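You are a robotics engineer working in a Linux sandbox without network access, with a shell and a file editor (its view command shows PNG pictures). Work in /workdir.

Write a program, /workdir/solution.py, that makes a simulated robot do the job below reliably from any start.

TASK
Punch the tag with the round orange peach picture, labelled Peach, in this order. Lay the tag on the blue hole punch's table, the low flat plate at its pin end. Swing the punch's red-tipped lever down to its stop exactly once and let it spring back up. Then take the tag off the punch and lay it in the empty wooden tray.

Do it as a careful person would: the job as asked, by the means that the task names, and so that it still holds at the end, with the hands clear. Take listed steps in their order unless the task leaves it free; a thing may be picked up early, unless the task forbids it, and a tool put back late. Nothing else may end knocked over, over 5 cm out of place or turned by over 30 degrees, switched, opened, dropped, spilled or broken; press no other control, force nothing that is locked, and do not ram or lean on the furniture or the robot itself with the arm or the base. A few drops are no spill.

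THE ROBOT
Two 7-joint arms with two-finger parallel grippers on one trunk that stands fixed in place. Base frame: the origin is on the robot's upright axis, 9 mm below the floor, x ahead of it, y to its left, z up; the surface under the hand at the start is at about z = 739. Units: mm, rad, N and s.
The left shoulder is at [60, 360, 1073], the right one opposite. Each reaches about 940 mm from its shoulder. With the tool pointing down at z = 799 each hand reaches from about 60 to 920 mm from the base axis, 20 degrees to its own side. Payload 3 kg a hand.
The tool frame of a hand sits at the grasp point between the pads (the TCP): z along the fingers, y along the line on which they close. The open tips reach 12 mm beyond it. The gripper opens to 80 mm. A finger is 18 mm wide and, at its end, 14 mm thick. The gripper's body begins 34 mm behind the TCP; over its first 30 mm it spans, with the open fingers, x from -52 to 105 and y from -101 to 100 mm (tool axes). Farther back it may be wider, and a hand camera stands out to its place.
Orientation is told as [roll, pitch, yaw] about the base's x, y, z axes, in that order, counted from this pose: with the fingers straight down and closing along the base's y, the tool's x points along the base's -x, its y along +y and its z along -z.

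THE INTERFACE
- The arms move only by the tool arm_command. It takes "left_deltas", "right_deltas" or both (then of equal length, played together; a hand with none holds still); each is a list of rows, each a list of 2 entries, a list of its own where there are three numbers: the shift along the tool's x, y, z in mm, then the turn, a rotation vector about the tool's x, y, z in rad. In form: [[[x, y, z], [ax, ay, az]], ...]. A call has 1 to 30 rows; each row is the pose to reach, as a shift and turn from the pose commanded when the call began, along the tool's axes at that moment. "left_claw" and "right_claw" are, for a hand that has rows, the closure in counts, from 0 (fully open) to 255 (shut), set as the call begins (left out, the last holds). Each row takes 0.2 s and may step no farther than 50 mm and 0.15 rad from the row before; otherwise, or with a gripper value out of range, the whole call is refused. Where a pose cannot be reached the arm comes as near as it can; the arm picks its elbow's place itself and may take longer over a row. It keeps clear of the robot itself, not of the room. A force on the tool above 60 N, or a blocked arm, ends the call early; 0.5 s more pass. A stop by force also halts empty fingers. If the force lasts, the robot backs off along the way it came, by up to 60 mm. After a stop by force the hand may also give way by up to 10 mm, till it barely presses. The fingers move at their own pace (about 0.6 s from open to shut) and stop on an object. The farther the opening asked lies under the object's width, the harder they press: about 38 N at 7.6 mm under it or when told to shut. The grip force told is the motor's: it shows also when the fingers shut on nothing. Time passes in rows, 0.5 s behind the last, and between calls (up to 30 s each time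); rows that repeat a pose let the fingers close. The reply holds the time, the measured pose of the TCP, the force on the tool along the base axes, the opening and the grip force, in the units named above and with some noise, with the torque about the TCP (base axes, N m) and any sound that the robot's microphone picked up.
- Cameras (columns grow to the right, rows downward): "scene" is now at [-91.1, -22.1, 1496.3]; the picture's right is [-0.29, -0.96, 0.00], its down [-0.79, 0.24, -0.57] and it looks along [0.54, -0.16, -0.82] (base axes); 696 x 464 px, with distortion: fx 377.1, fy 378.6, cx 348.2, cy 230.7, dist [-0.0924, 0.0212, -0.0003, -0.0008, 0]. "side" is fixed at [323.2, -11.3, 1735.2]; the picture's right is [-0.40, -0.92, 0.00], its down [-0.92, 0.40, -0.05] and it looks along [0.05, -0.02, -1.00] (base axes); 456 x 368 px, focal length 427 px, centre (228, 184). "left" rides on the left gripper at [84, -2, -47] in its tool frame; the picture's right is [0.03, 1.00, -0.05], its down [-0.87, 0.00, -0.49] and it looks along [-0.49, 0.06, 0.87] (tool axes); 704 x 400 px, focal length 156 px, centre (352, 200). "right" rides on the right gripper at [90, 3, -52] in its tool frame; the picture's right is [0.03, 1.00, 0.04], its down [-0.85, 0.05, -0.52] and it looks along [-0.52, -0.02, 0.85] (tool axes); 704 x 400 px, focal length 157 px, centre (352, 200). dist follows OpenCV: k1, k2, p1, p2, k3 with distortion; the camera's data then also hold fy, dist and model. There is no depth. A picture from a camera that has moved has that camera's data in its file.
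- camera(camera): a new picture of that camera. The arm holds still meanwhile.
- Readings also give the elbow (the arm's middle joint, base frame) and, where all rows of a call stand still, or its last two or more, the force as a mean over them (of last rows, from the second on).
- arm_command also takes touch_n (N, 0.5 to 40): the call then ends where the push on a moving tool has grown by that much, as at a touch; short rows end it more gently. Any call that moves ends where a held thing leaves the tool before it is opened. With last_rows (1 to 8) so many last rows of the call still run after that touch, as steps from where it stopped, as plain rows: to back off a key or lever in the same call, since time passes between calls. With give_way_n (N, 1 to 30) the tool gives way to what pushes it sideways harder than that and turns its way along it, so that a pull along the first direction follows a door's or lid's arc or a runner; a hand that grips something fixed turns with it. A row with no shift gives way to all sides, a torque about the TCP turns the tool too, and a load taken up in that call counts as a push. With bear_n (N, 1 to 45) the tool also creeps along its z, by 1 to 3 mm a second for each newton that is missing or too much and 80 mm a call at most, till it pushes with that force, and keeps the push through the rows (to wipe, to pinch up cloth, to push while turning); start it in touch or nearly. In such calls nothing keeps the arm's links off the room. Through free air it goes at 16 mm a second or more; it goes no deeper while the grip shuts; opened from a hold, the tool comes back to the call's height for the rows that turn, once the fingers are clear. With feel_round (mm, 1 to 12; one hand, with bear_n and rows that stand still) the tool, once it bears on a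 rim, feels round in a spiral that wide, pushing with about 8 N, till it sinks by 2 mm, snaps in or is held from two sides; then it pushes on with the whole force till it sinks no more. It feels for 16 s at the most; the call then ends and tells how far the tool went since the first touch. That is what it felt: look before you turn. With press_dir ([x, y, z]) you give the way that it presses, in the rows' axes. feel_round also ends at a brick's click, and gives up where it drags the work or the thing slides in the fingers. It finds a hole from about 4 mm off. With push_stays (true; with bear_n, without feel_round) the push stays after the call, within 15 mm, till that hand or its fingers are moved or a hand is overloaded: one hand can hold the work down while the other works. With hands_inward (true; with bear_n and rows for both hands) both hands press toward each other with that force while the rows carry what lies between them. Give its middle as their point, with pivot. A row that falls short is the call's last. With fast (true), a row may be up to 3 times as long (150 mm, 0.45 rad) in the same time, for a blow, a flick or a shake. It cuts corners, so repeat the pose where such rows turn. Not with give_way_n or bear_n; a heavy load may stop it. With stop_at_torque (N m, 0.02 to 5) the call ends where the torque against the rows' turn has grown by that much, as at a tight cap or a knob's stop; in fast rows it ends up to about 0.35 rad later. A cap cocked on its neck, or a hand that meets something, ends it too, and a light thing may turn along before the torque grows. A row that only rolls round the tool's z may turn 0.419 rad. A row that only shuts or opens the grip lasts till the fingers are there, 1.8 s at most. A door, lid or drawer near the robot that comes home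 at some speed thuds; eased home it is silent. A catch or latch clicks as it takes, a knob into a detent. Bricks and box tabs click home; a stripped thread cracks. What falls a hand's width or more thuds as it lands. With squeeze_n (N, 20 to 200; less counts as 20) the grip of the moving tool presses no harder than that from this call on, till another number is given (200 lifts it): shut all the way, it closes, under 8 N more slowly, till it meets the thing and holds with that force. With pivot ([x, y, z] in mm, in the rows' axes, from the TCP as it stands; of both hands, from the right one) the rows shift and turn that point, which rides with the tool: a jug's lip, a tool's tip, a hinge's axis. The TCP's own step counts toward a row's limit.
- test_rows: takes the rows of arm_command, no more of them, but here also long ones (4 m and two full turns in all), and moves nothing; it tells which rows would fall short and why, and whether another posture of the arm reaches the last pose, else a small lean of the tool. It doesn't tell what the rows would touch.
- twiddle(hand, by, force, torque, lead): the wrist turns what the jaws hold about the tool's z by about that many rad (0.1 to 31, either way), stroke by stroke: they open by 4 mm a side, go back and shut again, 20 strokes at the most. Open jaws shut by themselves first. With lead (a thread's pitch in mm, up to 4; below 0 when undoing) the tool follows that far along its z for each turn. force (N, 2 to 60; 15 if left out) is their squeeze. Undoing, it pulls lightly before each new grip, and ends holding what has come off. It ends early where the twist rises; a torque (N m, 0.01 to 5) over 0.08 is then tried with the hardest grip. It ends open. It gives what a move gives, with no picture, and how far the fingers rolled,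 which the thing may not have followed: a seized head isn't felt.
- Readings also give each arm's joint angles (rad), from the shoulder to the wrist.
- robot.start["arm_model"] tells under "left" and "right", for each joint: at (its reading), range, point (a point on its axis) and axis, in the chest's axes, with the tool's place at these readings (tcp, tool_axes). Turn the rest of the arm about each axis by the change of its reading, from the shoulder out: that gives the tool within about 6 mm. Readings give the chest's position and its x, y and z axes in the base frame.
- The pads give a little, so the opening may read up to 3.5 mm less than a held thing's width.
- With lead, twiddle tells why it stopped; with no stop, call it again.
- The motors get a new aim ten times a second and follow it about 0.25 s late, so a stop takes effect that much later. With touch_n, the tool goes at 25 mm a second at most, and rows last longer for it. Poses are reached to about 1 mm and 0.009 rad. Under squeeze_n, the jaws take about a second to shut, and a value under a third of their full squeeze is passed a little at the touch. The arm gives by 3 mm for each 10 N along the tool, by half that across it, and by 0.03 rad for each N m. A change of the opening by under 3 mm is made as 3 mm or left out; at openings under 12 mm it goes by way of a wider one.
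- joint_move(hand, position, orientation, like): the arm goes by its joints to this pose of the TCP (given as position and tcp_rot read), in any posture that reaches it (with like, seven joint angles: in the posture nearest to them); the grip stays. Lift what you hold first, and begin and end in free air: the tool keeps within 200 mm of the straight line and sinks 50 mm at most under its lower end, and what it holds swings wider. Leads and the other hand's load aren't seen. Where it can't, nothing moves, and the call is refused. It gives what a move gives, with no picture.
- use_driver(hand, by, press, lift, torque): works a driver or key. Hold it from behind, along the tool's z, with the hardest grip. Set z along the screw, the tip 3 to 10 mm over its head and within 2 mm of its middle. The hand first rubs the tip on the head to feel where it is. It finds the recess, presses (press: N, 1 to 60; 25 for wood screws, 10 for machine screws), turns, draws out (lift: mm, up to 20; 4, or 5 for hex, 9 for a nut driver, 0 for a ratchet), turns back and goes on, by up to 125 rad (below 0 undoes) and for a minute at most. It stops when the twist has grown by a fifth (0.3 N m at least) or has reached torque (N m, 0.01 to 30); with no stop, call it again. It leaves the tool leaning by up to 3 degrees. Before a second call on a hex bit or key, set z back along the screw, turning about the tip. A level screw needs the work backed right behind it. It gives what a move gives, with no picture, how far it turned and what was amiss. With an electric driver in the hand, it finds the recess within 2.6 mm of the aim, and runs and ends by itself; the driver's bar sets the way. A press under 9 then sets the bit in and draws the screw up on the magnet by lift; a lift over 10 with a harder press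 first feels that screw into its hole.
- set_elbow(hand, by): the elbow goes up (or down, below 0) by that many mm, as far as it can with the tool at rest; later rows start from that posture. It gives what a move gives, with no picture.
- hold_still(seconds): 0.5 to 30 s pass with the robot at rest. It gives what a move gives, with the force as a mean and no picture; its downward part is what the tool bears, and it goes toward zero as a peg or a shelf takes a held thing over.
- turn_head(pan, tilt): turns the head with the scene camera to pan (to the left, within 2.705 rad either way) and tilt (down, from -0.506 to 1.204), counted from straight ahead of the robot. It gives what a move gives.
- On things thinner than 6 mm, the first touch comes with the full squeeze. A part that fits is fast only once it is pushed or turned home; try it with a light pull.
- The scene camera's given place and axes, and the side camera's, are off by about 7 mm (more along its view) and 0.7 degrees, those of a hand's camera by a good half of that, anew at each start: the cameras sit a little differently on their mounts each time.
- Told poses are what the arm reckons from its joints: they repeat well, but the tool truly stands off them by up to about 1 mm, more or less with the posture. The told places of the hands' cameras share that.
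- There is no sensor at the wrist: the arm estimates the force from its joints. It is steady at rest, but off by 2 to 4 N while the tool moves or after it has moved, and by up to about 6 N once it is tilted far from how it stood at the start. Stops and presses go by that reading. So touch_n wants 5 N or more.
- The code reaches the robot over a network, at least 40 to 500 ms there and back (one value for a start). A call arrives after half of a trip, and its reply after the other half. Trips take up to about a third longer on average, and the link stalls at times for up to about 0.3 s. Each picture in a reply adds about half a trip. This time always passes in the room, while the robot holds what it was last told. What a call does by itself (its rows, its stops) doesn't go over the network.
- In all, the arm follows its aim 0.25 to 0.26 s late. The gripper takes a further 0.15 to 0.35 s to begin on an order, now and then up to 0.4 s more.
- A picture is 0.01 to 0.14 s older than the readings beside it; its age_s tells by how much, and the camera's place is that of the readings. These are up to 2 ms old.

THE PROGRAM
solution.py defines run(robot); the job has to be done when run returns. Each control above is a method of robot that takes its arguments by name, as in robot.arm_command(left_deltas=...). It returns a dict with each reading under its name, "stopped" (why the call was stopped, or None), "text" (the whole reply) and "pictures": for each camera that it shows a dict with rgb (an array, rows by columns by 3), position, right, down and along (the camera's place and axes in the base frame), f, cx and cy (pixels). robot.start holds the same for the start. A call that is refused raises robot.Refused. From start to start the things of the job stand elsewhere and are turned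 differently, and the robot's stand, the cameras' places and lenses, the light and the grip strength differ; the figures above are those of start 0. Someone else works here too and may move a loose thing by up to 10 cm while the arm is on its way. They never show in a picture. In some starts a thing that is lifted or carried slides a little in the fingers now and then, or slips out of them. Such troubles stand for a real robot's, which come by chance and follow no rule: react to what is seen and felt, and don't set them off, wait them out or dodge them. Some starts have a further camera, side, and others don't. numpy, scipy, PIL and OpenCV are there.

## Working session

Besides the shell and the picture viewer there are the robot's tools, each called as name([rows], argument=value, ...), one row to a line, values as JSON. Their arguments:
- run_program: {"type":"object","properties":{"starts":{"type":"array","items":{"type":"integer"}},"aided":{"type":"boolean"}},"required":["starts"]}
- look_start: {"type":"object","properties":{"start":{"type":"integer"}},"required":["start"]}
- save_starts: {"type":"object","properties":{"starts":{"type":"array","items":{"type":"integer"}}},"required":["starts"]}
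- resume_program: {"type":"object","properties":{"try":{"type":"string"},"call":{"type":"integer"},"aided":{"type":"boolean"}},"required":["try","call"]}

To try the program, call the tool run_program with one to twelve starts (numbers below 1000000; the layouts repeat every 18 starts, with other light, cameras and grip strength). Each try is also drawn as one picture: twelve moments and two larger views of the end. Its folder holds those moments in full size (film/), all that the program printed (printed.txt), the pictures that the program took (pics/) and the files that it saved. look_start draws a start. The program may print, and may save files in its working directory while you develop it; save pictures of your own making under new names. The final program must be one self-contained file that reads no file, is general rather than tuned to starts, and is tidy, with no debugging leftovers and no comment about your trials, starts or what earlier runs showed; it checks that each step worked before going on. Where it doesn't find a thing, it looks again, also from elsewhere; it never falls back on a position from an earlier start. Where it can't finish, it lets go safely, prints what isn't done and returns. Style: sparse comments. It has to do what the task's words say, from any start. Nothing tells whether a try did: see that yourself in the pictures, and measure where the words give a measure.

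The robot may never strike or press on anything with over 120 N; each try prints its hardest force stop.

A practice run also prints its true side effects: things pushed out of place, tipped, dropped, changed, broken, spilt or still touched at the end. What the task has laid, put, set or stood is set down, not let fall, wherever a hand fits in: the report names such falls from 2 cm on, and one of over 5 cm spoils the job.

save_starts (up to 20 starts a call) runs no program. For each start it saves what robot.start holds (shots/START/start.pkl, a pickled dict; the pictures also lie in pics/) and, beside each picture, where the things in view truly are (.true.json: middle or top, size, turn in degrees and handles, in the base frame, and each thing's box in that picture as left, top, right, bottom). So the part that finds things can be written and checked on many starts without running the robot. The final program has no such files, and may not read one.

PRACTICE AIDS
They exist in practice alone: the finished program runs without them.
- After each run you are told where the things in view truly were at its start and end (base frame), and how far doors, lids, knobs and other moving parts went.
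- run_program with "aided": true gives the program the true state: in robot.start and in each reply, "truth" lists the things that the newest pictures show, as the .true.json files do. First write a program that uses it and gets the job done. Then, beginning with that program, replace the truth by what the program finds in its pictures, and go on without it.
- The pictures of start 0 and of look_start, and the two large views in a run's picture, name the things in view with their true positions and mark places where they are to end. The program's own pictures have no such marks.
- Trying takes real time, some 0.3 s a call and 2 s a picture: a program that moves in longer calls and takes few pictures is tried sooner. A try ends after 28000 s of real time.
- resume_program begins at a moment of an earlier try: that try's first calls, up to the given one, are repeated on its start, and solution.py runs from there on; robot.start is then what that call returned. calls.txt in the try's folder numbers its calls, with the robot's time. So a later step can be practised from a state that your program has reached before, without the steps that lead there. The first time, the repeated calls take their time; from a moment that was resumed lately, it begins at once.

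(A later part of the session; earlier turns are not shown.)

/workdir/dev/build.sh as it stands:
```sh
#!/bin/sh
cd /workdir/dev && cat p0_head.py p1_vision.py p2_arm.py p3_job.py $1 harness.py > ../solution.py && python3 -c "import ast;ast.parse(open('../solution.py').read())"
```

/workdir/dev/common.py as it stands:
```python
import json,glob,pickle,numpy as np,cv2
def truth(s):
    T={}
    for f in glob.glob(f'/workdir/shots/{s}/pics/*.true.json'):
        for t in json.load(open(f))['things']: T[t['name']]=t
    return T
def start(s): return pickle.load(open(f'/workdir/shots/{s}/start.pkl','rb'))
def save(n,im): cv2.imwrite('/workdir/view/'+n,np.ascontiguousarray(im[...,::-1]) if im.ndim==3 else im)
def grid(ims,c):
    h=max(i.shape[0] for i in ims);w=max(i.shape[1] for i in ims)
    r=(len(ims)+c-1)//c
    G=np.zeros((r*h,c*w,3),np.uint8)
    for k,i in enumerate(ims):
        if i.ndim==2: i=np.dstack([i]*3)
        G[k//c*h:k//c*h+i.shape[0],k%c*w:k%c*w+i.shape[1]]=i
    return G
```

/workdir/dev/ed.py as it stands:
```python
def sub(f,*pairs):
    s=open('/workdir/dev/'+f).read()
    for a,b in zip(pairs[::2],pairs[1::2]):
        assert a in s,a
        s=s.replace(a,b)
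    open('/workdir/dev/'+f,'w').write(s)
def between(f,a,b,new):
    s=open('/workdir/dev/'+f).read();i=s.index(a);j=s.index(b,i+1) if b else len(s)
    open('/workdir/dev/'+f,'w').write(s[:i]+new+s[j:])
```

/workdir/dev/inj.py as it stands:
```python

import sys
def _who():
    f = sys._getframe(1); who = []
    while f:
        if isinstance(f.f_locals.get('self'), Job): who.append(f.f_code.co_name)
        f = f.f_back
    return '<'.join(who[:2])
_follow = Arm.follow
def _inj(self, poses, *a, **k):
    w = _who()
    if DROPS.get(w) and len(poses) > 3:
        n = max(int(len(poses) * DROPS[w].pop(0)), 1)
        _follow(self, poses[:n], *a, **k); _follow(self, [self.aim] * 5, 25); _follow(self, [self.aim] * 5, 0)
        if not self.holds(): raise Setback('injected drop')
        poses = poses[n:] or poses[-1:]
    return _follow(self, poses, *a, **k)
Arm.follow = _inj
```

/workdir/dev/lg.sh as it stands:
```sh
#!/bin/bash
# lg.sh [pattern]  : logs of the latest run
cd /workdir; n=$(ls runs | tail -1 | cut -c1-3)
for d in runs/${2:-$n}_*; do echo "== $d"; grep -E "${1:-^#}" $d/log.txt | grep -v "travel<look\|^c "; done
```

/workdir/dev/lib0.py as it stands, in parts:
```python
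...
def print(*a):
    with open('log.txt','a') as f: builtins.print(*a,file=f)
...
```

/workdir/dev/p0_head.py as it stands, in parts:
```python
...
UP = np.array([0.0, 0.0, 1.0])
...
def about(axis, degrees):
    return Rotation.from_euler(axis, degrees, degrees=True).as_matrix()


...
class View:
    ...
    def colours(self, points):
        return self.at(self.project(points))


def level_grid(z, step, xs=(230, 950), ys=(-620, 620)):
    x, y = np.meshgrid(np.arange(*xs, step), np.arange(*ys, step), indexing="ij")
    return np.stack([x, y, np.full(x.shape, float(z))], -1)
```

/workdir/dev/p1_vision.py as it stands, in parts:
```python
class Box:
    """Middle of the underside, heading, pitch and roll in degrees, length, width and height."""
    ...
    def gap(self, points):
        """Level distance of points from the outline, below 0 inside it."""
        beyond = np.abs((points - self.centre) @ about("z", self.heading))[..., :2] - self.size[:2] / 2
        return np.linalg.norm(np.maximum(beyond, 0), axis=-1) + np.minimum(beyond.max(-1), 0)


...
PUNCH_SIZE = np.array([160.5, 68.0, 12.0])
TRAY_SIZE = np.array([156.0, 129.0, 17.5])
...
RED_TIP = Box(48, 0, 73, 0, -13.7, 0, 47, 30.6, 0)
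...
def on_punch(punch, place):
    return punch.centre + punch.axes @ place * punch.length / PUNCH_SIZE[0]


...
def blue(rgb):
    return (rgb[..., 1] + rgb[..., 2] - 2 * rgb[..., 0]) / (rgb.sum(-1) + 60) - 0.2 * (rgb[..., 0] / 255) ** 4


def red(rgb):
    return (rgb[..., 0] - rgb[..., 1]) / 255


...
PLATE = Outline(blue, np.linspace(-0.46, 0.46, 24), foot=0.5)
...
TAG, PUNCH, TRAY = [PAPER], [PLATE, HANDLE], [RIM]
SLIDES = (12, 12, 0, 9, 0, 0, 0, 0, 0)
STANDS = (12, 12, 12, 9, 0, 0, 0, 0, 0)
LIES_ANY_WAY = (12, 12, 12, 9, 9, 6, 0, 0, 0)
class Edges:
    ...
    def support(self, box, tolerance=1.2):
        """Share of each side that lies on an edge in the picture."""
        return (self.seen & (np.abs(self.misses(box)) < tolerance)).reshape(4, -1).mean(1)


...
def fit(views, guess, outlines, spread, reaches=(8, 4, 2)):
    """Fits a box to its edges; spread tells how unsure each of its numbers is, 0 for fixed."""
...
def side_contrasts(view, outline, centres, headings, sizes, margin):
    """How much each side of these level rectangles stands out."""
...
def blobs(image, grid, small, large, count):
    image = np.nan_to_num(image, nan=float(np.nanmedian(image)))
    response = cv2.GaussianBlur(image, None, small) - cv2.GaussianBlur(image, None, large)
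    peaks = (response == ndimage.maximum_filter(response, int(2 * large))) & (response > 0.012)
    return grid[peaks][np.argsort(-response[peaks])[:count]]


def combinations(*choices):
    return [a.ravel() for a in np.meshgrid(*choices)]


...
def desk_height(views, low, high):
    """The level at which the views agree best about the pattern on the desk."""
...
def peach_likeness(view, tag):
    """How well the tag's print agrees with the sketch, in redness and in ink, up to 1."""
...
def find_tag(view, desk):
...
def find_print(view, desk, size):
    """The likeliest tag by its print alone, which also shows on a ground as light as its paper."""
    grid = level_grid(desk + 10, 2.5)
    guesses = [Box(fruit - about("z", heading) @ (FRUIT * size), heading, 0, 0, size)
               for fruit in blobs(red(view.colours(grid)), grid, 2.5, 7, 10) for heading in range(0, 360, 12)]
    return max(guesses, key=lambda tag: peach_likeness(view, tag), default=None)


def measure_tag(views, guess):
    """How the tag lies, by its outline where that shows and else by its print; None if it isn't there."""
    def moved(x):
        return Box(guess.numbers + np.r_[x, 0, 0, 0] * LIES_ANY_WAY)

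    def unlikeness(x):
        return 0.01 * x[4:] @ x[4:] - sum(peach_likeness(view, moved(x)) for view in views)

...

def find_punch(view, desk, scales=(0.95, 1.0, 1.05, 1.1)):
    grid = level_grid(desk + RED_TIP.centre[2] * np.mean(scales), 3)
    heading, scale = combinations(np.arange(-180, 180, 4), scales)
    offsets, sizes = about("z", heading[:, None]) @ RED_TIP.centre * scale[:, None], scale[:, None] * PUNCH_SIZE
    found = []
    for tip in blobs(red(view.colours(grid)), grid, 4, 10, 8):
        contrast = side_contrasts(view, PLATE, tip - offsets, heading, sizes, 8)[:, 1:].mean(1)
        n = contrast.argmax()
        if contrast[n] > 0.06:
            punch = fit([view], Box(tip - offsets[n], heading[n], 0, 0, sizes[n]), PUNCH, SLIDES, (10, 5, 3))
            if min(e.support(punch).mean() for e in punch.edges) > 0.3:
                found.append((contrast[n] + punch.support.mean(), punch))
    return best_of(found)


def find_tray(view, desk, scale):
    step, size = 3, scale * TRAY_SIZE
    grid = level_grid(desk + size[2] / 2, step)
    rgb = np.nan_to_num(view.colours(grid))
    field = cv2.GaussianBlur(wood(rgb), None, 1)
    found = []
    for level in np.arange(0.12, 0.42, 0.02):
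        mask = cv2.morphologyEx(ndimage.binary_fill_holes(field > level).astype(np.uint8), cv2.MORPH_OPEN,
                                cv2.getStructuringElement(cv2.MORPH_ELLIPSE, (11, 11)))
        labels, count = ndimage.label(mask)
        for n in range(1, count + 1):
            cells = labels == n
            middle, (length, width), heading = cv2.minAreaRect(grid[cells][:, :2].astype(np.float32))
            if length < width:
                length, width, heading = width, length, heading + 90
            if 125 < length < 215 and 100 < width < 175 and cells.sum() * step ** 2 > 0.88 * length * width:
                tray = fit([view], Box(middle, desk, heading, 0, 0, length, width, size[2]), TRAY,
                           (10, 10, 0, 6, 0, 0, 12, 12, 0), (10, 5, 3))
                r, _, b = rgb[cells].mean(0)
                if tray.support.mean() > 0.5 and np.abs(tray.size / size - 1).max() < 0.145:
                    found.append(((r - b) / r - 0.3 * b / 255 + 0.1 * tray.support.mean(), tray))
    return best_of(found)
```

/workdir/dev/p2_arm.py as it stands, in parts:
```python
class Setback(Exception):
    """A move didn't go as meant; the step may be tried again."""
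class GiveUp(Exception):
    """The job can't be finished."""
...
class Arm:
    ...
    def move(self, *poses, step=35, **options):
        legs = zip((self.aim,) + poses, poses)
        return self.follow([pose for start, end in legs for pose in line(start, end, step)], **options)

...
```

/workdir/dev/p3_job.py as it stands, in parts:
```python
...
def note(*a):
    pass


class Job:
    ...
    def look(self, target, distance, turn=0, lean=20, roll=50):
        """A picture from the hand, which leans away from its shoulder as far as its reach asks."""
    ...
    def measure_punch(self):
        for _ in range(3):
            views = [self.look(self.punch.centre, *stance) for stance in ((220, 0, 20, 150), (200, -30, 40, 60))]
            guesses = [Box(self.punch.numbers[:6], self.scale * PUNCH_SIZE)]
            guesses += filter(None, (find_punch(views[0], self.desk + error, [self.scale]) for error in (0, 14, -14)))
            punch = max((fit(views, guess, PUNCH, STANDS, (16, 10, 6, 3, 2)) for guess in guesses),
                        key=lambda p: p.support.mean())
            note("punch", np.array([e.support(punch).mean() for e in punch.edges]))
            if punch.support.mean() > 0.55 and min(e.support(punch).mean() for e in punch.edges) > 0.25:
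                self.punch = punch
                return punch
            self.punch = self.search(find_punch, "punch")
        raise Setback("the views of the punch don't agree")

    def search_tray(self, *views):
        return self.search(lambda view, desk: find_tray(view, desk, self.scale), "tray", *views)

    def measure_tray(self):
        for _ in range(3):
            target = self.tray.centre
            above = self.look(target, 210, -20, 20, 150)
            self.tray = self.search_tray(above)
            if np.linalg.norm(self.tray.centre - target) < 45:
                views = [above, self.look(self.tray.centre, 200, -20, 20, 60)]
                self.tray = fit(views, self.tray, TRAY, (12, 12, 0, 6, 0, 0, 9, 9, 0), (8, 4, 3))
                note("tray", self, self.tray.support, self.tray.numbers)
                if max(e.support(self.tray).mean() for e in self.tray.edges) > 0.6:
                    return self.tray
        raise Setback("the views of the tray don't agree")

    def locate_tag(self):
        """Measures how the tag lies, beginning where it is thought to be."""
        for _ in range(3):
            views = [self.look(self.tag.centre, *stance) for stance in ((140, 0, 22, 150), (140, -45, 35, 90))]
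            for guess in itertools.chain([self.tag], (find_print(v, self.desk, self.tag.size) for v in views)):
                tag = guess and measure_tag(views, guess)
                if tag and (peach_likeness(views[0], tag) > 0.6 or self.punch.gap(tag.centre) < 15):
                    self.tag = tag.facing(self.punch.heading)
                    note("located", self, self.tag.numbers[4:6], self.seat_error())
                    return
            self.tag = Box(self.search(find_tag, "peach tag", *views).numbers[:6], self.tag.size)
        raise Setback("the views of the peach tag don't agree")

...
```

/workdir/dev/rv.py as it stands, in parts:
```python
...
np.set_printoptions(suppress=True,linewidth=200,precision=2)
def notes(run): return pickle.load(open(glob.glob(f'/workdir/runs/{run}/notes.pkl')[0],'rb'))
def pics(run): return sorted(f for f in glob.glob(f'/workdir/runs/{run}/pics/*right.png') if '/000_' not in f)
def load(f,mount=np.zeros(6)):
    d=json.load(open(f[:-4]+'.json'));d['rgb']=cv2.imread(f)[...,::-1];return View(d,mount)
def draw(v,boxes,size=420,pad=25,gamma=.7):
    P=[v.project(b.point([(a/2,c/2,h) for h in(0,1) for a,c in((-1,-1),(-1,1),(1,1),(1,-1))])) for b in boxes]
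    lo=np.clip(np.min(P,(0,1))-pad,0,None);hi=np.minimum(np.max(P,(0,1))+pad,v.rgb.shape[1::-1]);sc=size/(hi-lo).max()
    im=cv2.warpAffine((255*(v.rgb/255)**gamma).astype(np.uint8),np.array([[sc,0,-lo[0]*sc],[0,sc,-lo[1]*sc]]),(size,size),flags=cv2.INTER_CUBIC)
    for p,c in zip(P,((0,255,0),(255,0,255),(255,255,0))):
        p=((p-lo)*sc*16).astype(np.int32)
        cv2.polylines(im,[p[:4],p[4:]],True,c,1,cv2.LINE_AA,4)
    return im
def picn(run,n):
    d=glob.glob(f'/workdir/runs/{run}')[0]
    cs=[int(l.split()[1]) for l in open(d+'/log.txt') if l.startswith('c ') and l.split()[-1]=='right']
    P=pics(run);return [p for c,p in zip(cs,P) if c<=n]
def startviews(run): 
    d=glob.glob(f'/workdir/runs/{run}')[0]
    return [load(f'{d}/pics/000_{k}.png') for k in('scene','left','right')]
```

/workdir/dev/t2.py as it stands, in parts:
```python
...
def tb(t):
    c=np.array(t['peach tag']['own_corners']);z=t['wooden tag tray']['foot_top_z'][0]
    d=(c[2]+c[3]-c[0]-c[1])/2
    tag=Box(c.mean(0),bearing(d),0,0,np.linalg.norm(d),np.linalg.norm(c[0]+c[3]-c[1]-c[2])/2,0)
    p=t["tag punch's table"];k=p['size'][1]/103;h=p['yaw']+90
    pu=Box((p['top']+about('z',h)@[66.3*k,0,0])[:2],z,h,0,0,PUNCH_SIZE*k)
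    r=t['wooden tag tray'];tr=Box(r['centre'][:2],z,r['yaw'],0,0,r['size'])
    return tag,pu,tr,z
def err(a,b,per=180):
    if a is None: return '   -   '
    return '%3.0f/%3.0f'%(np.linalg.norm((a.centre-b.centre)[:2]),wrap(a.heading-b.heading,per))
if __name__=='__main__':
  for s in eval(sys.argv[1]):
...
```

View /workdir/view/a.png

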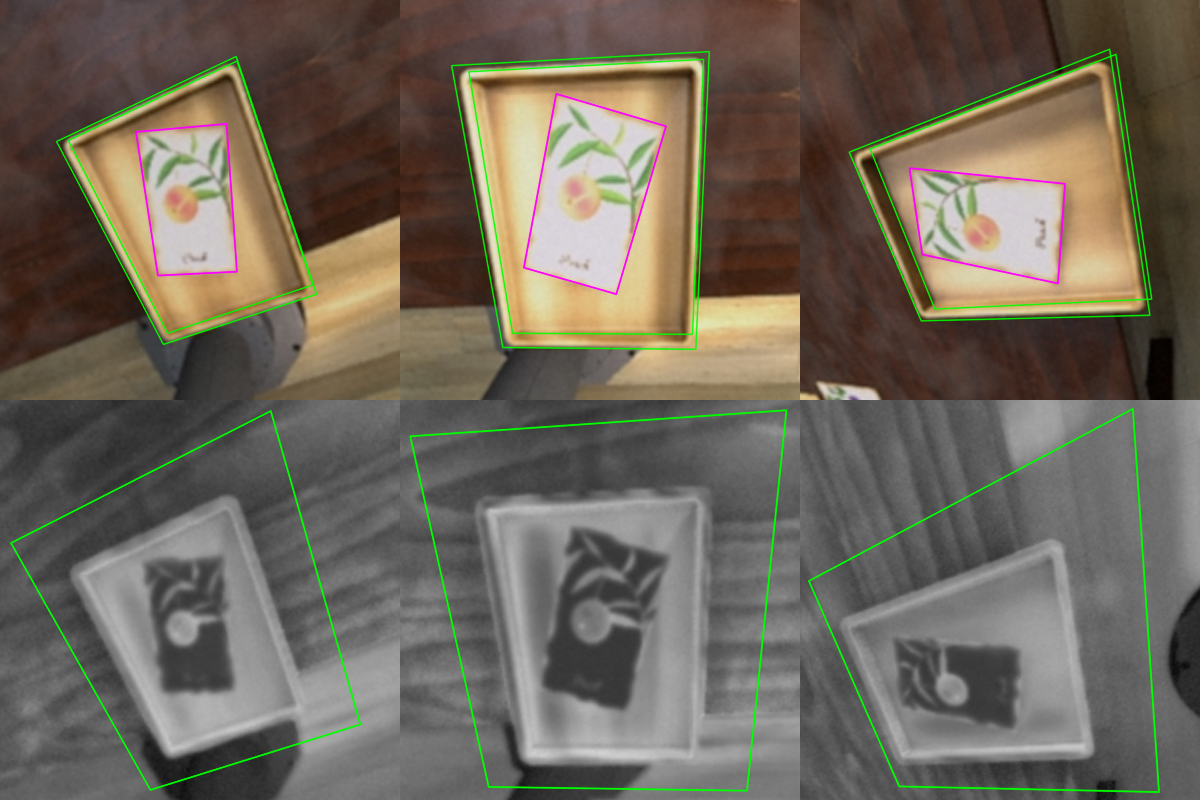

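```bash
cd /workdir/dev; python3 - <<'E'
from ed import *
between('p3_job.py',"    def measure_tray(self):","    def locate_tag",'''    def measure_tray(self):
        for _ in range(3):
            views = [self.look(self.tray.centre, *stance) for stance in ((210, -20, 20, 150), (200, -20, 20, 60))]
            guesses = [self.tray, *filter(None, (find_tray(view, self.desk, self.scale) for view in views))]
            tray = max((fit(views, guess, TRAY, (12, 12, 0, 6, 0, 0, 6, 6, 0), (14, 8, 4, 3)) for guess in guesses
                        if self.tray.gap(guess.centre) < 60), key=lambda t: t.support.mean())
            note("tray", self, tray.support, tray.numbers)
            if tray.support.mean() > 0.65 and tray.support.min() > 0.25 and tray_sized(tray, self.scale):
                self.tray = tray
                return tray
            self.tray = self.search_tray(*views)
        raise Setback("the views of the tray don't agree")

''')
sub('p1_vision.py',"np.abs(tray.size / size - 1).max() < 0.145","tray_sized(tray, scale)",
"""def find_tray(view, desk, scale):
    step, size = 3, scale * TRAY_SIZE
    grid = level_grid(desk + size[2] / 2, step)""",
"""def tray_sized(box, scale):
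    return np.abs(box.size / (scale * TRAY_SIZE) - 1).max() < 0.145


def find_tray(view, desk, scale):
    step, height = 3, scale * TRAY_SIZE[2]
    grid = level_grid(desk + height / 2, step)""","width, size[2]), TRAY","width, height), TRAY")
E
cat >> inj.py <<'E'
def _wrapjob(name):
    orig = getattr(Job, name)
    def f(self, *a, **k):
        if SHIFTS.get(name):
            x = SHIFTS[name].pop(0)
            if x == 'giveup': raise GiveUp('injected')
            if x:
                what, d = x; b = getattr(self, what)
                setattr(self, what, Box(b.numbers + np.r_[d[0], d[1], 0, d[2], 0, 0, 0, 0, 0])); note('SHIFT', name, what)
        return orig(self, *a, **k)
    f.__code__ = f.__code__.replace(co_name='w')
    setattr(Job, name, f)
for _n in SHIFTS: _wrapjob(_n)
if RIMS:
    _sd = Job.set_down
    def _set_down(self, lane, poses, away):
        if RIMS:
            a, b = RIMS.pop(0); d = a * lane.ahead + b * np.cross(UP, lane.ahead) + 10 * UP
            poses = [(p + d, r) for p, r in poses]; away = [(p + d, r) for p, r in away]; self.arm.move(poses[0])
        _sd(self, lane, poses, away)
    Job.set_down = _set_down
E
cat > cfg.py <<'E'

DROPS={}
SHIFTS={'scoop':[('tag',(30,-40,10))],'insert':[('punch',(-20,70,10))],'swing_lever':[('punch',(10,-50,-5))],'put_in_tray':[('tray',(30,-70,15))]}
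RIMS=[(0,42)]
E
./build.sh "cfg.py inj.py"
```

```text
(no output)
```

run_program(starts=[16], aided=true)

```text
start 16: the program ran to its end; ended at 640 s after 490 calls; force stops 0; side effects: none; picture: runs/028_start16/film.png
truly, at the start (base frame, mm): peach tag middle [522.0, 297.0, 724.0], its own corners [[468.0, 317.0, 724.0], [478.0, 259.0, 724.0], [576.0, 276.0, 724.0], [566.0, 334.0, 724.0]], 100% lying open; tag punch's table top [504.0, 133.0, 716.0], turned -84.0 degrees; tag punch lever middle [590.0, 141.0, 767.0], turned to -0.0 degrees (shut 0.0, open 21.0); wooden tag tray middle [455.0, -179.0, 713.0], turned 3.0 degrees; thread take-up link middle [741.0, -281.0, 955.0], slid to 0.0 (shut -2.0, open 34.0); thread tension dial middle [747.0, -336.0, 930.0], turned to 90.0 degrees (shut 0.0, open 180.0); needle bar middle [775.0, -282.0, 839.0], slid to 0.0 (shut -1.0, open 21.0); cream ribbon reel middle [522.0, 297.0, 714.0], turned -84.0 degrees; presser foot middle [788.0, -280.0, 814.0], slid to 5.9 (shut 0.0, open 9.0); presser foot lever middle [879.0, -260.0, 866.0], turned to 70.0 degrees (shut 0.0, open 70.0); bobbin cover middle [719.0, -287.0, 779.0], slid to 0.0 (shut 0.0, open 34.0); journal page middle [671.0, 425.0, 705.0], its own corners [[594.0, 464.0, 705.0], [609.0, 366.0, 705.0], [748.0, 387.0, 705.0], [733.0, 485.0, 705.0]], 100% lying open; muslin strip middle [668.0, 281.0, 705.0], its own corners [[611.0, 306.0, 705.0], [612.0, 259.0, 705.0], [726.0, 256.0, 705.0], [725.0, 303.0, 705.0]], 100% lying open; brown thread bobbin middle [737.0, -285.0, 770.0], turned -84.0 degrees; feed dog middle [775.0, -282.0, 778.0], slid to -0.0 (shut -1.0, open 3.0); accessory drawer middle [761.0, -220.0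, 743.0], slid to 0.0 (shut 0.0, open 53.0)
truly, at the end (base frame, mm): peach tag middle [451.0, -179.0, 710.0], its own corners [[399.0, -155.0, 714.0], [404.0, -212.0, 714.0], [503.0, -205.0, 709.0], [498.0, -146.0, 709.0]], 100% lying open; tag punch's table top [505.0, 134.0, 716.0], turned -84.0 degrees; tag punch lever middle [592.0, 143.0, 767.0], turned to -0.0 degrees (shut 0.0, open 21.0); wooden tag tray middle [452.0, -189.0, 713.0], turned 4.0 degrees; tag punch middle [570.0, 140.0, 730.0], turned -84.0 degrees; plum tag middle [696.0, 17.0, 705.0], its own corners [[645.0, 44.0, 705.0], [648.0, -15.0, 705.0], [747.0, -10.0, 705.0], [744.0, 49.0, 705.0]], 100% lying open; bobbin cover middle [719.0, -287.0, 779.0], slid to 0.0 (shut 0.0, open 34.0); lemon tag middle [688.0, 96.0, 705.0], its own corners [[633.0, 112.0, 705.0], [647.0, 56.0, 705.0], [743.0, 80.0, 705.0], [729.0, 137.0, 705.0]], 100% lying open; needle bar middle [775.0, -282.0, 839.0], slid to 0.0 (shut -1.0, open 21.0); accessory drawer middle [761.0, -220.0, 743.0], slid to 0.0 (shut 0.0, open 53.0); apple tag middle [679.0, 172.0, 705.0], its own corners [[627.0, 197.0, 705.0], [632.0, 139.0, 705.0], [731.0, 146.0, 705.0], [726.0, 205.0, 705.0]], 100% lying open; presser foot middle [788.0, -280.0, 814.0], slid to 5.9 (shut 0.0, open 9.0)
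truly, parts that move: tag punch lever turns from 0 (shut) to 21 (open) degrees: -0 at the start, -0 to 21 on the way, -0 at the end; thread take-up link slides from -2 (shut) to 34 (open) mm: 0 at the start, 0 to 0 on the way, 0 at the end; thread tension dial turns from 0 (shut) to 180 (open) degrees: 90 at the start, 90 to 90 on the way, 90 at the end; needle bar slides from -1 (shut) to 21 (open) mm: 0 at the start, 0 to 0 on the way, 0 at the end; presser foot slides from 0 (shut) to 9 (open) mm: 5.9 at the start, 5.9 to 5.9 on the way, 5.9 at the end; presser foot lever turns from 0 (shut) to 70 (open) degrees: 70 at the start, 70 to 70 on the way, 70 at the end; bobbin cover slides from 0 (shut) to 34 (open) mm: 0 at the start, 0 to 0 on the way, 0 at the end; feed dog slides from -1 (shut) to 3 (open) mm: -0 at the start, -0 to -0 on the way, -0 at the end
```

```bash
cd /workdir; dev/lg.sh '^#|Error|^s' | grep -v 'touch True\| under\|survey\|measure' | cut -c1-130
```

```text
== runs/028_start16
# 23 calib 4 [-0.   -0.01 -0.01  0.99 -0.5  -2.29] 1.00
# 31 punch [0.56 0.12 0.23 0.2 ]
# 40 punch [0.54 0.03 0.31 0.18]
# 49 punch [0.53 0.03 0.32 0.23]
# 50 SETBACK the views of the punch don't agree
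# 76 calib 4 [ 0.   -0.    0.    0.33  0.2  -0.08] 1.00
# 84 punch [0.51 0.12 0.25 0.17]
# 93 punch [0.57 0.12 0.22 0.17]
# 102 punch [0.54 0.03 0.3  0.2 ]
# 103 SETBACK the views of the punch don't agree
# 129 calib 5 [ 0.   -0.   -0.    0.55 -0.    0.61] 0.98
# 137 punch [0.56 0.15 0.22 0.17]
# 146 punch [0.53 0.03 0.32 0.1 ]
# 155 punch [0.54 0.03 0.34 0.15]
# 156 SETBACK the views of the punch don't agree
# 182 calib 4 [ 0.   -0.    0.   -0.03  0.04 -0.71] 1.00
# 190 punch [0.8  0.97 0.88 0.97]
# 198 located tag err [ 0.  -0.   0.9 -0.1  1. ] desk err -1.1 [-0.25  0.58] [-33.56 164.95   4.07]
# 198 SHIFT scoop tag
# 202 confirm [0.19 0.06 0.19 0.06] [ 2.    1.12  0.   -0.86]
# 202 SETBACK the tag has moved
# 213 located tag err [-0.1 -0.1  0.7 -0.2  1. ] desk err -1.1 [-0.26  0.47] [-33.44 164.79   3.97]
# 217 confirm [1. 1. 1. 1.] [-0.09  0.18  0.   -0.1 ]
# 221 confirm [1.   0.81 1.   1.  ] [ 0.36  1.1   0.   -0.18]
# 226 SHIFT insert punch
# 230 confirm [0.13 0.02 0.1  0.06] [-0.38 -0.36  0.   -5.27]
# 238 punch [0.05 0.   0.24 0.15]
# 251 punch [0.76 1.   0.83 1.  ]
s 252 short row 3, 4 (row 3: joint 1, 2 at its end (1 is at the shoulder); short by 21.0 mm and 0.07 rad; another posture of the a
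s 253 short row 3, 4 (row 3: joint 1, 2 at its end (1 is at the shoulder); short by 25.0 mm and 0.07 rad; another posture of the a
s 254 short row 3, 4 (row 3: joint 1, 2 at its end (1 is at the shoulder); short by 12.0 mm and 0.035 rad; another posture of the 
# 254 SETBACK a place is out of reach
# 261 confirm [1.   0.85 0.95 0.71] [1.69 0.37 0.   0.05]
# 275 located tag err [ 0.3 -0.1  0.7  0.3  1.1] desk err -0.7 [-0.94  1.53] [-1.02  2.98  0.57]
# 275 SHIFT swing_lever punch
# 279 confirm [0.17 0.   0.   0.19] [-2.86  0.56  0.   -1.82]
# 287 punch [0.51 1.   0.67 1.  ]
# 295 located tag err [ 0.4 -0.1  0.8  0.3  1.1] desk err -0.7 [-1.2   1.86] [-1.38  3.53  0.5 ]
# 295 SETBACK the punch has moved
# 302 confirm [0.5  0.65 0.98 1.  ] [-0.03  0.05  0.   -0.28]
# 320 lever 27.00 20.47 [-2.8 -4.9 19.5]
# 326 sprang [1.  0.9 1.  1. ]
# 334 tray punch err [-1.9 -0.9 -1.8 -0.3  2.6] tray err [-18.3 -10.   -1.1   0.2  -5.4] desk err -0.7 [1. 1. 1. 1.] [ 452.36 -182
# 342 located tag err [-0.1 -0.3  0.7  0.1  0.9] desk err -0.7 [-1.08  1.68] [-1.38  2.92  0.38]
# 346 confirm [1.   0.38 1.   0.5 ] [ 0.01  0.04  0.   -0.36]
# 350 confirm [0.88 0.38 1.   0.38] [ 0.51  0.44  0.   -1.18]
# 354 SHIFT put_in_tray tray
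s 355 short row 2, 3, 4, 5, 6, 7, 8, 9 (row 2: joint 6 at its end (1 is at the shoulder); short by 21.0 mm and 0.017 rad; another 
s 356 short row 2, 3, 4, 5, 6, 7, 8, 9 (row 2: joint 6 at its end (1 is at the shoulder); short by 21.0 mm and 0.017 rad; another 
s 357 short row 2, 3, 4, 5, 6, 7, 8, 9 (row 2: joint 6 at its end (1 is at the shoulder); short by 18.0 mm and 0.017 rad; another 
s 358 short row 3, 4, 5, 6, 7, 8, 9 (row 3: joint 6 at its end (1 is at the shoulder); short by 162.0 mm and 0.017 rad; another po
s 359 short row 3, 4, 5, 6, 7, 8, 9 (row 3: joint 6 at its end (1 is at the shoulder); short by 166.0 mm and 0.017 rad; another po
s 360 short row 3, 4, 5, 6, 7, 8, 9 (row 3: joint 6 at its end (1 is at the shoulder); short by 159.0 mm and 0.017 rad; another po
s 361 short row 2, 3, 4, 5, 6, 7, 8, 9 (row 2: joint 6 at its end (1 is at the shoulder); short by 8.0 mm and 0.0 rad; another pos
s 362 short row 2, 3, 4, 5, 6, 7, 8, 9 (row 2: joint 6 at its end (1 is at the shoulder); short by 9.0 mm and 0.0 rad; another pos
s 363 short row 3, 4, 5, 6, 7, 8, 9 (row 3: joint 6 at its end (1 is at the shoulder); short by 191.0 mm and 0.122 rad; another po
s 364 short row 2, 3, 4, 5, 6, 7, 8, 9 (row 2: joint 6 at its end (1 is at the shoulder); short by 55.0 mm and 0.07 rad; another p
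s 365 short row 2, 3, 4, 5, 6, 7, 8, 9 (row 2: joint 6 at its end (1 is at the shoulder); short by 53.0 mm and 0.07 rad; another p
s 366 short row 2, 3, 4, 5, 6, 7, 8, 9 (row 2: joint 6 at its end (1 is at the shoulder); short by 44.0 mm and 0.07 rad; another p
s 367 short row 3, 4, 5, 6, 7, 8, 9 (row 3: joint 6 at its end (1 is at the shoulder); short by 149.0 mm and 0.035 rad; another po
s 368 short row 3, 4, 5, 6, 7, 8, 9 (row 3: joint 6 at its end (1 is at the shoulder); short by 153.0 mm and 0.035 rad; another po
s 369 short row 3, 4, 5, 6, 7, 8, 9 (row 3: joint 6 at its end (1 is at the shoulder); short by 139.0 mm and 0.017 rad; another po
s 370 short row 3, 4, 5, 6, 7, 8, 9 (row 3: joint 6 at its end (1 is at the shoulder); short by 181.0 mm and 0.14 rad; another pos
s 371 short row 3, 4, 5, 6, 7, 8, 9 (row 3: joint 6 at its end (1 is at the shoulder); short by 192.0 mm and 0.14 rad; another pos
s 372 short row 3, 4, 5, 6, 7, 8, 9 (row 3: joint 6 at its end (1 is at the shoulder); short by 158.0 mm and 0.105 rad; another po
s 373 short row 2, 3, 4, 5, 6, 7, 8, 9 (row 2: joint 6 at its end (1 is at the shoulder); short by 43.0 mm and 0.052 rad; another 
s 374 short row 2, 3, 4, 5, 6, 7, 8, 9 (row 2: joint 6 at its end (1 is at the shoulder); short by 42.0 mm and 0.052 rad; another 
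s 375 short row 2, 3, 4, 5, 6, 7, 8, 9 (row 2: joint 6 at its end (1 is at the shoulder); short by 33.0 mm and 0.035 rad; another 
s 376 short row 3, 4, 5, 6, 7, 8, 9 (row 3: joint 6 at its end (1 is at the shoulder); short by 120.0 mm and 0.07 rad; another pos
s 377 short row 3, 4, 5, 6, 7, 8, 9 (row 3: joint 6 at its end (1 is at the shoulder); short by 132.0 mm and 0.07 rad; another pos
# 378 approach 3.51 345 35
s 379 short row 3, 4 (row 3: joint 6 at its end (1 is at the shoulder); short by 120.0 mm and 0.07 rad; another posture of the arm
s 380 short row 3, 4 (row 3: joint 6 at its end (1 is at the shoulder); short by 132.0 mm and 0.07 rad; another posture of the arm
# 384 confirm [0.1 0.  0.  0. ] [ 0.78  0.26  0.   -0.26]
# 392 tray punch err [-1.9 -0.9 -0.9 -0.3  2.6] tray err [ 27.4 -73.3  -1.1  15.5  -0.8] desk err -0.9 [0.93 0.97 1.   1.  ] [ 451
# 393 approach 3.64 0 45
# 397 confirm [0.9  0.9  0.95 0.05] [ 1.58  0.9   0.   -0.17]
# 410 tray punch err [-1.9 -0.9 -0.9 -0.3  2.6] tray err [-3.6  1.9 -0.9  0.6 -1. ] desk err -0.9 [1.   1.   0.97 0.4 ] [ 452.22 -
# 418 located tag err [ 0.3  0.5  0.1 -1.1  1.3] desk err -0.9 [-0.83  4.68] [ 70.29 267.35   3.42]
# 435 tray punch err [-1.9 -0.9 -0.9 -0.3  2.6] tray err [ 0.2  9.5 -0.9 -0.6 -1.1] desk err -0.9 [1. 1. 1. 1.] [ 449.29 -188.48  
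# 468 SETBACK the peach tag was not found
# 479 tray punch err [-1.9 -0.9 -0.9 -0.3  2.6] tray err [-2.7  0.5 -0.9  0.7 -1. ] desk err -0.9 [1.   1.   0.97 0.97] [ 449.4  -
# 487 located tag err [-0.4  0.3 -2.5  0.4  1.1] desk err -0.9 [ 1.57 -1.02] [ 84.02 305.52   0.74]
```

```bash
cd /workdir/dev; cat > t9.py <<'E'
from rv import *
import t2,copy
run='028_start16'
d=start(16); V=startviews(run); hz=min(d['left_position'][2],d['right_position'][2])
z=desk_height(V,hz-450,hz-170); print(z)
bo=t2.best_of; t2.best_of=lambda f:f
for zz in (z,704.5):
  for sc,p in t2.find_punch(V[0],zz): print(zz,round(sc,2),p.numbers[[0,1,3,6]],[e.support(p) for e in p.edges])
t2.best_of=bo
p=t2.find_punch(V[0],z)
true=Box(569,140,704.5,6,0,0,PUNCH_SIZE*.975)
N=notes(run); st=[n for n in N if n[0]=='tray' and n[1]==435][0]; S=st[2]
P=picn(run,444)[-2:]
W=[load(f,S['mount']) for f in P]; tag=Box(S['tag']); print(tag.numbers)
t2.note=print
print(t2.measure_tag(W,tag))
for v in W:
    g=find_print(v,S['desk'],tag.size); print(g.numbers[:4],peach_likeness(v,g)); r=t2.measure_tag(W,g)
ims=[draw(V[0],[p,true],400,gamma=1,pad=60)]+[draw(v,[Box(S['tray']),tag],400,gamma=1) for v in W]
cv2.imwrite('/workdir/view/a.png',np.hstack(ims)[...,::-1])
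E
python3 t9.py; grep measure ../runs/028_start16/log.txt | grep '^#' | tail -12 | cut -c1-60
```

```text
713.8
713.8 1.21 [532.58 121.84   5.22 152.47] [array([1.  , 0.96, 1.  , 1.  ]), array([1., 1., 1., 1.])]
704.5 1.22 [539.94 123.45   5.31 152.47] [array([1., 1., 1., 1.]), array([1., 1., 1., 1.])]
[ 452.22 -179.51  708.11    3.43    0.      0.    100.5    59.5     0.  ]
measure False 0.28125 [0.3  0.26 0.8  0.66] [  0.85 -10.24   9.1    6.21  -7.95  -8.75]
None
[ 452.5  -180.95  714.11    0.  ] 0.7234244826228556
measure False 0.390625 [0.18 0.13 0.8  0.66] [ -1.03 -11.62 -12.42   4.7   14.04   4.55]
[781.58  76.88 714.11 276.  ] 0.5365209492993892
measure False 0.0 [ 0.   -0.23  0.    0.58] [  0.86  13.12   8.16 -10.23 -10.41   7.71]
# 198 measure True 1.00 [0.8  0.72 0.81 0.73] [ 0.03  0.69 -
# 213 measure False 0.14 [0.09 0.09 0.11 0.37] [  5.47   1.6
# 213 measure True 1.00 [0.84 0.8  0.84 0.81] [ 0.01  0.05  
# 275 measure False 0.66 [0.69 0.47 0.72 0.56] [ 3.36 -0.66 
# 295 measure False 0.73 [0.68 0.48 0.71 0.58] [ 3.87 -0.9  
# 342 measure False 0.70 [0.68 0.45 0.72 0.56] [ 4.49 -1.51 
# 418 measure False 0.16 [0.29 0.16 0.35 0.36] [-1.19  4.59 
# 418 measure True 0.47 [0.75 0.62 0.8  0.73] [ 0.77  0.76 -
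# 443 measure False 0.28 [0.3  0.26 0.8  0.66] [  0.85 -10.2
# 443 measure False 0.39 [0.18 0.13 0.8  0.66] [ -1.03 -11.6
# 443 measure False 0.00 [ 0.   -0.23  0.    0.58] [  0.86  
# 487 measure True 0.27 [-0.09  0.15  0.79  0.71] [  6.84  -
```

View /workdir/view/a.png

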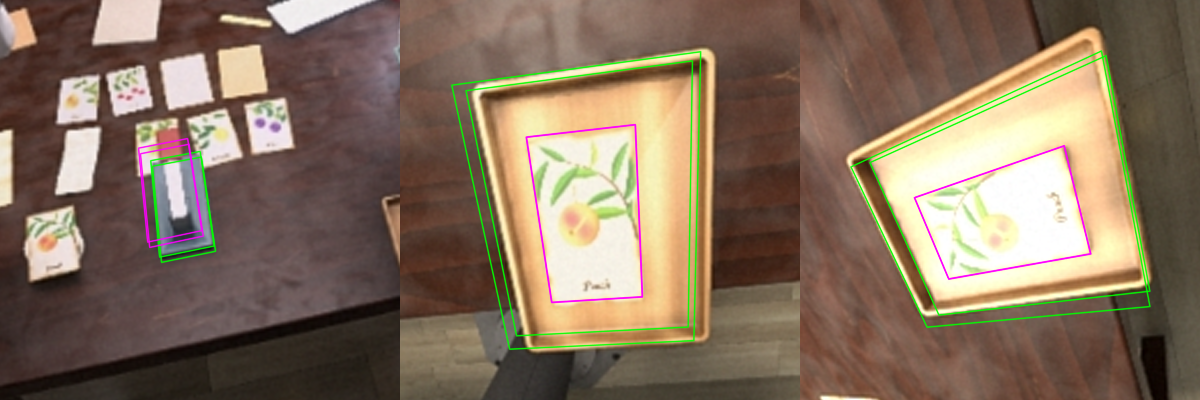

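```bash
cd /workdir/dev; cat > t9.py <<'E'
from rv import *
import t2,copy
run='028_start16'
N=notes(run); S=N[0][2]; print(S['mount'])
true=Box(569,140,704.5,6,0,0,PUNCH_SIZE*.975)
W=[load(f,S['mount']) for f in picn(run,31)[-2:]]+[load(picn(run,190)[-2],S['mount'])]
ims=[]
for v in W:
  for desk in (713.8,699.8):
    scales=[0.985]
    grid = level_grid(desk + RED_TIP.centre[2] * np.mean(scales), 3)
    heading, scale = combinations(np.arange(-180, 180, 4), scales)
    offsets, sizes = about("z", heading[:, None]) @ RED_TIP.centre * scale[:, None], scale[:, None] * PUNCH_SIZE
    for i,tip in enumerate(blobs(red(v.colours(grid)), grid, 4, 10, 8)):
        if np.linalg.norm(tip-on_punch(true,RED_TIP.centre))>45: continue
        C= side_contrasts(v, PLATE, tip - offsets, heading, sizes, 8);contrast=C[:, 1:].mean(1)
        n = contrast.argmax()
        p = fit([v], Box(tip - offsets[n], heading[n], 0, 0, sizes[n]), PUNCH, SLIDES, (10, 5, 3))
        print(desk,i,(tip-on_punch(true,RED_TIP.centre)).round(),heading[n],C[n],(p.centre-true.centre).round(),[e.support(p).mean().round(2).item() for e in p.edges])
  ims.append(draw(v,[true],400,gamma=1,pad=60))
for v in W:
    w=copy.copy(v); w.rgb=np.dstack([np.clip(red(v.rgb)*500,0,255),0*red(v.rgb),np.clip(blue(v.rgb)*500+100,0,255)]); ims.append(draw(w,[true],400,pad=60,gamma=1))
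cv2.imwrite('/workdir/view/a.png',np.vstack([np.hstack(ims[:3]),np.hstack(ims[3:])])[...,::-1])
E
python3 t9.py
```

```text
[ 0.   -0.    0.   -0.03  0.04 -0.71]
713.8 0 [-2. -3. 10.] 4 [0.4  0.01 0.13 0.03] [-3. -3.  9.] [0.55, 0.7]
699.8 0 [ 1.  0. -4.] 8 [ 0.32  0.03  0.11 -0.  ] [ 0. -0. -5.] [0.8, 1.0]
713.8 0 [-29. -18.  10.] 0 [-0.05  0.02  0.22  0.26] [-20. -11.   9.] [0.42, 0.75]
699.8 0 [-2.  0. -4.] 4 [0.36 0.03 0.32 0.28] [ 4.  1. -5.] [0.82, 0.85]
713.8 0 [-2. -3. 10.] 4 [ 0.4  -0.01  0.11  0.02] [-3. -3.  9.] [0.55, 0.6]
699.8 0 [ 1.  0. -4.] 8 [ 0.32  0.01  0.1  -0.01] [ 0. -0. -5.] [0.8, 1.0]
```

View /workdir/view/a.png

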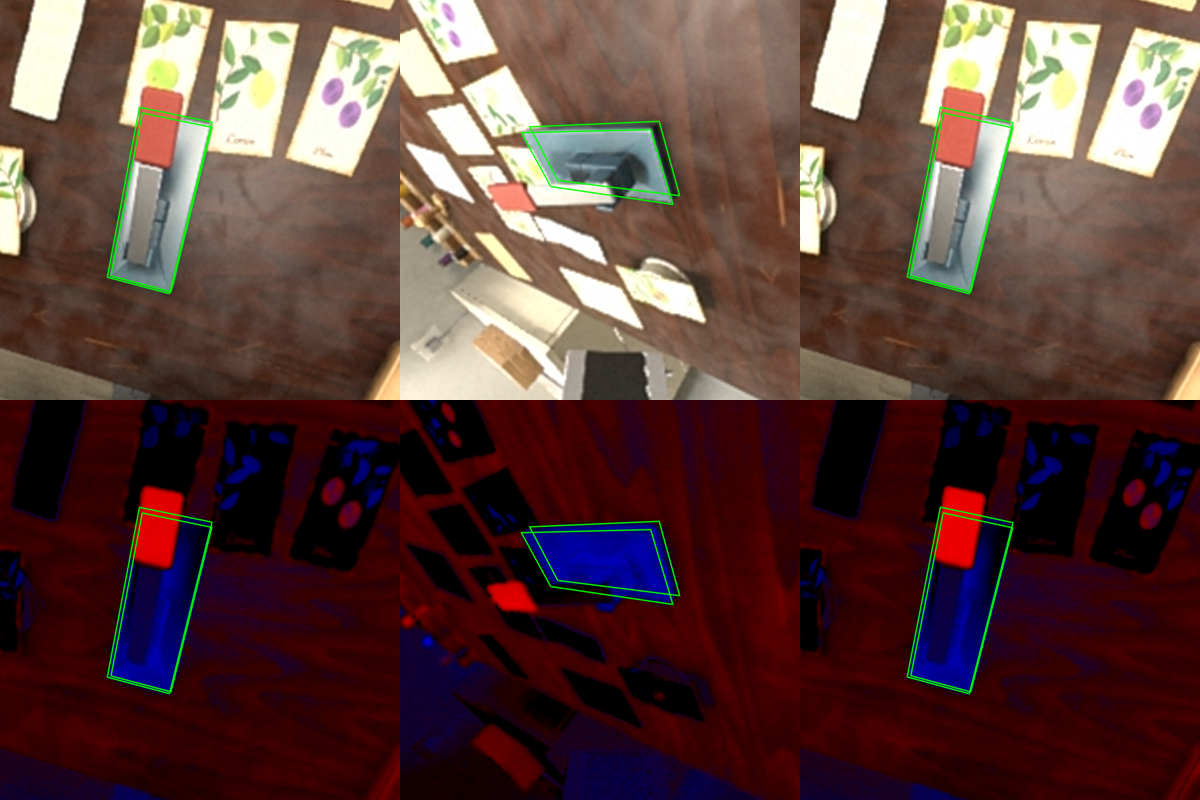

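```bash
cd /workdir/dev; python3 - <<'E'
from ed import *
sub('p1_vision.py',
"contrast = side_contrasts(view, PLATE, tip - offsets, heading, sizes, 8)[:, 1:].mean(1)",
"contrast = np.sort(side_contrasts(view, PLATE, tip - offsets, heading, sizes, 8))[:, 1:].mean(1)",
"if contrast[n] > 0.06:","if contrast[n] > 0.05:")
between('p1_vision.py',"    def unlikeness(x):","def find_punch",'''    def likeness(tag):
        return np.mean([peach_likeness(view, tag) for view in views])

    change = np.zeros(6)
    for step in (0.7, 0.3):
        change = minimize(lambda x: 0.005 * x[4:] @ x[4:] - likeness(moved(x)), change, method="Nelder-Mead",
                          options={"initial_simplex": change + step * np.eye(7, 6), "maxfev": 250}).x
    by_print = moved(change)
    tag = max((fit(views, start, TAG, LIES_ANY_WAY, (14, 8, 4, 2, 2)) for start in (by_print, guess)),
              key=lambda t: t.support.mean())
    support = min(e.support(tag, 1.6).mean() for e in tag.edges)
    note("measure", support, np.array([peach_likeness(v, t) for t in (tag, by_print) for v in views]), by_print.numbers[:6] - tag.numbers[:6])
    if support > 0.5 and likeness(tag) > max(likeness(by_print) - 0.17, 0.33):
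        return tag
    return by_print if likeness(by_print) > 0.66 else None


''')
sub('p3_job.py',
"""            guesses += filter(None, (find_punch(views[0], self.desk + error, [self.scale]) for error in (0, 14, -14)))
""","""            guesses += filter(None, (find_punch(view, self.desk + error, [self.scale])
                                     for view in views for error in (0, 14, -14)))
""")
E
cat > t10.py <<'E'
from rv import *
import t2,time
from multiprocessing import Pool
def one(d):
    run=os.path.basename(d); out=run[:3]+' '+run[9:]
    try: N=notes(run); st=[n for n in N if n[0]=='survey'][0]
    except Exception: return
    S=st[2]; s=int(run.split('start')[1].split('_')[0]); t=truth(s%18); true=tb(t)[1]
    try: V0=startviews(run)
    except Exception: return
    z=desk_height(V0,S['desk']-120,S['desk']+120); k=S['tag'][6]/102
    p0=find_punch(V0[0],z)
    V=[load(p,S['mount']) for p in picn(run,st[1])[-2:]]
    G=[find_punch(v,z+e,[k]) for v in V for e in (0,14,-14)]
    F=[g and fit(V,g,PUNCH,STANDS,(16,10,6,3,2)) for g in G]
    if not any(F): return out+' NONE'
    b=max(filter(None,F),key=lambda p:p.support.mean())
    out+=' %+3.0f %s %s %s %.2f %.2f |'%(z-S['desk'],err(p0,true,360),''.join('-' if f is None else 'o' if np.linalg.norm(f.centre-b.centre)<4 else 'x' for f in F),err(b,true,360),b.support.mean(),min(e.support(b).mean() for e in b.edges))
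    for st in [n for n in N if n[0]=='located'][1:4]:
        S=st[2]; V=[load(p,S['mount']) for p in picn(run,st[1])[-2:]]; L=[]
        t2.note=lambda *a:L.append(a)
        g=Box(S['tag']); m=t2.measure_tag(V,Box(g.centre+(3,-3,0),g.heading+2,0,0,g.size))
        a=L[0]; out+=' %s %.2f %.2f %.2f %s|'%('E' if hasattr(m,'edges') else 'P',a[1],a[2][:2].mean(),a[2][2:].mean(),err(m,g).replace(' ',''))
    return out
if __name__=='__main__':
  for r in Pool(2).map(one,sorted(glob.glob('/workdir/runs/'+sys.argv[1]+'_start*'))):
    if r: print(r.replace('0.','.'))
E
time OMP_NUM_THREADS=1 python3 t10.py '02[0-8]'
```

```text
020 108  +0  13/ -0 ooooox   2/  1 .86 .69 | E .67 .59 .63 0/0| E .69 .58 .63 0/-0| E .52 .72 .80 1/2|
020 112  +5  15/  1 oo-o--   0/  1 .81 .64 | E .64 .62 .64 0/0| E .66 .62 .64 0/-0| E .61 .79 .82 1/1|
020 115 +10  10/  0 o-oo-o   1/  0 .90 .76 | E .70 .62 .66 0/-0| E .70 .62 .66 0/-0| P .33 .34 .84 1/-1|
020 116 -15  13/  0 oo-xox   1/  1 .83 .66 | E .70 .59 .64 0/-0| E .70 .60 .64 0/0| E .72 .72 .85 0/0|
020 118 +10  17/  1 oooo-o   1/  1 .88 .68 | E .72 .64 .67 0/0| E .73 .64 .68 0/-0|
021 117 -10  10/  0 -o--x-   1/  1 .78 .68 | E .69 .61 .65 0/0| E .69 .61 .65 0/-0| P .59 .46 .81 1/1|
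021 118 +10  17/  1 ooooxo   1/  1 .89 .71 | E .64 .65 .67 0/-0| E .69 .65 .68 0/-0| E .59 .76 .84 4/-0|
023 14  +5   6/  1 oooo-o   2/  1 .85 .60 | E .98 .84 .85 0/-0| E 1.00 .84 .85 0/-0| E 1.00 .84 .85 0/0|
024 109 -10  11/  1 ooo-o-   1/  1 .87 .79 | E .72 .53 .59 0/0|
024 111 +10   8/  2 oooo-o   2/  1 .88 .73 | E .72 .63 .66 0/-0| E .72 .63 .67 0/0| E .73 .78 .82 0/0|
024 113  +5  11/  1 oooo--   2/  1 .85 .61 | E .69 .61 .66 0/0| E .73 .61 .66 0/-0| P .58 .40 .83 0/0|
024 114  +5  24/  0 oo-o--   1/  0 .89 .76 | E .73 .59 .64 0/-0| E .77 .59 .64 0/0| P .34 .72 .79 0/-0|
025 109 -10  11/  1 ooo-o-   0/  1 .92 .79 | E .67 .53 .58 0/-0| E .72 .53 .58 0/-0| P .22 .57 .78 0/0|
026 119  +0  11/  0 oo-o--   0/  0 .87 .71 | E .62 .57 .64 0/0| E .62 .57 .63 0/0| E .58 .62 .75 2/2|
026 120  +5  13/  1 o--o--   3/  0 .85 .61 | E .66 .61 .63 0/0| E .69 .61 .64 0/0| E .53 .80 .82 1/-1|
026 121  -5  23/ -0 oo--o-   1/  1 .83 .70 | E .69 .56 .62 0/0| E .67 .56 .62 0/0| E .75 .82 .83 0/0|
026 123  +5   6/  1 oo-o--   3/  0 .88 .70 | E .69 .65 .67 0/-0| E .70 .65 .67 0/0| E .59 .77 .84 1/-2|
026 124  +5   8/  1 oooo--   2/  0 .84 .61 | E .70 .61 .63 0/-0| E .72 .61 .63 0/-0| P .25 .52 .80 0/-0|
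026 125  +0   8/  1 oooox-   1/  1 .89 .77 | E .70 .58 .62 0/0| E .67 .57 .62 0/0| E .67 .74 .81 0/-0|
027 120 +10  17/  1 oooo-o   3/  0 .87 .61 | E .70 .55 .61 0/-0| E .70 .55 .61 0/-0| E .59 .78 .82 2/-1|
028 16 +10  40/ -1 oooo-o   1/ -0 .91 .80 | E 1.00 .82 .82 0/0| E .72 .58 .64 0/0| E .73 .58 .65 0/-0|
real	0m37.174s
user	1m9.487s
sys	0m0.830s
```

```bash
cd /workdir; grep -h 'calib' runs/02*/log.txt | grep '^#' | awk '{print $4, $NF}' | sort | uniq -c | tr '\n' ';'; cd dev; cat > t9.py <<'E'
from rv import *
import t2,copy
run='028_start16'
true=Box(522,297,724,10,0,0,99.5,59,0)
W=[load(f) for f in picn(run,23)[-5:]]
ims=[]
for v in W:
  r=[find_tag(v,713.8+e) for e in (0,15,-15,30)]
  print([err(x,true) for x in r], round(peach_likeness(v,true),2))
  if not any(r):
    grid = level_grid(713.8 + 15, 2.5)
    print([int(np.linalg.norm((f-true.centre)[:2])) for f in blobs(red(v.colours(grid)), grid, 2.5, 7, 25)])
  ims.append(draw(v,[true],240,gamma=1,pad=40))
cv2.imwrite('/workdir/view/a.png',np.hstack(ims)[...,::-1])
E
python3 t9.py
```

```text
     10 2 0;      3 4 1.00;      9 5 0.98;     13 5 1.00;['   -   ', '   -   ', '   -   ', '   -   '] 0.67
[658, 221, 283, 696, 324, 224, 614, 431, 59, 394, 217, 165, 361, 364, 200, 210, 111, 251, 124, 168, 87, 458, 404, 409, 258]
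['  7/ -0', ' 30/ -0', ' 17/ -0', '   -   '] 0.82
['  3/ -0', ' 10/ -0', '  4/ -0', ' 17/ -0'] 0.82
['  8/ -0', ' 33/ -0', ' 18/ -0', '   -   '] 0.82
['  5/ -0', ' 21/ -0', ' 12/ -0', '   -   '] 0.75
```

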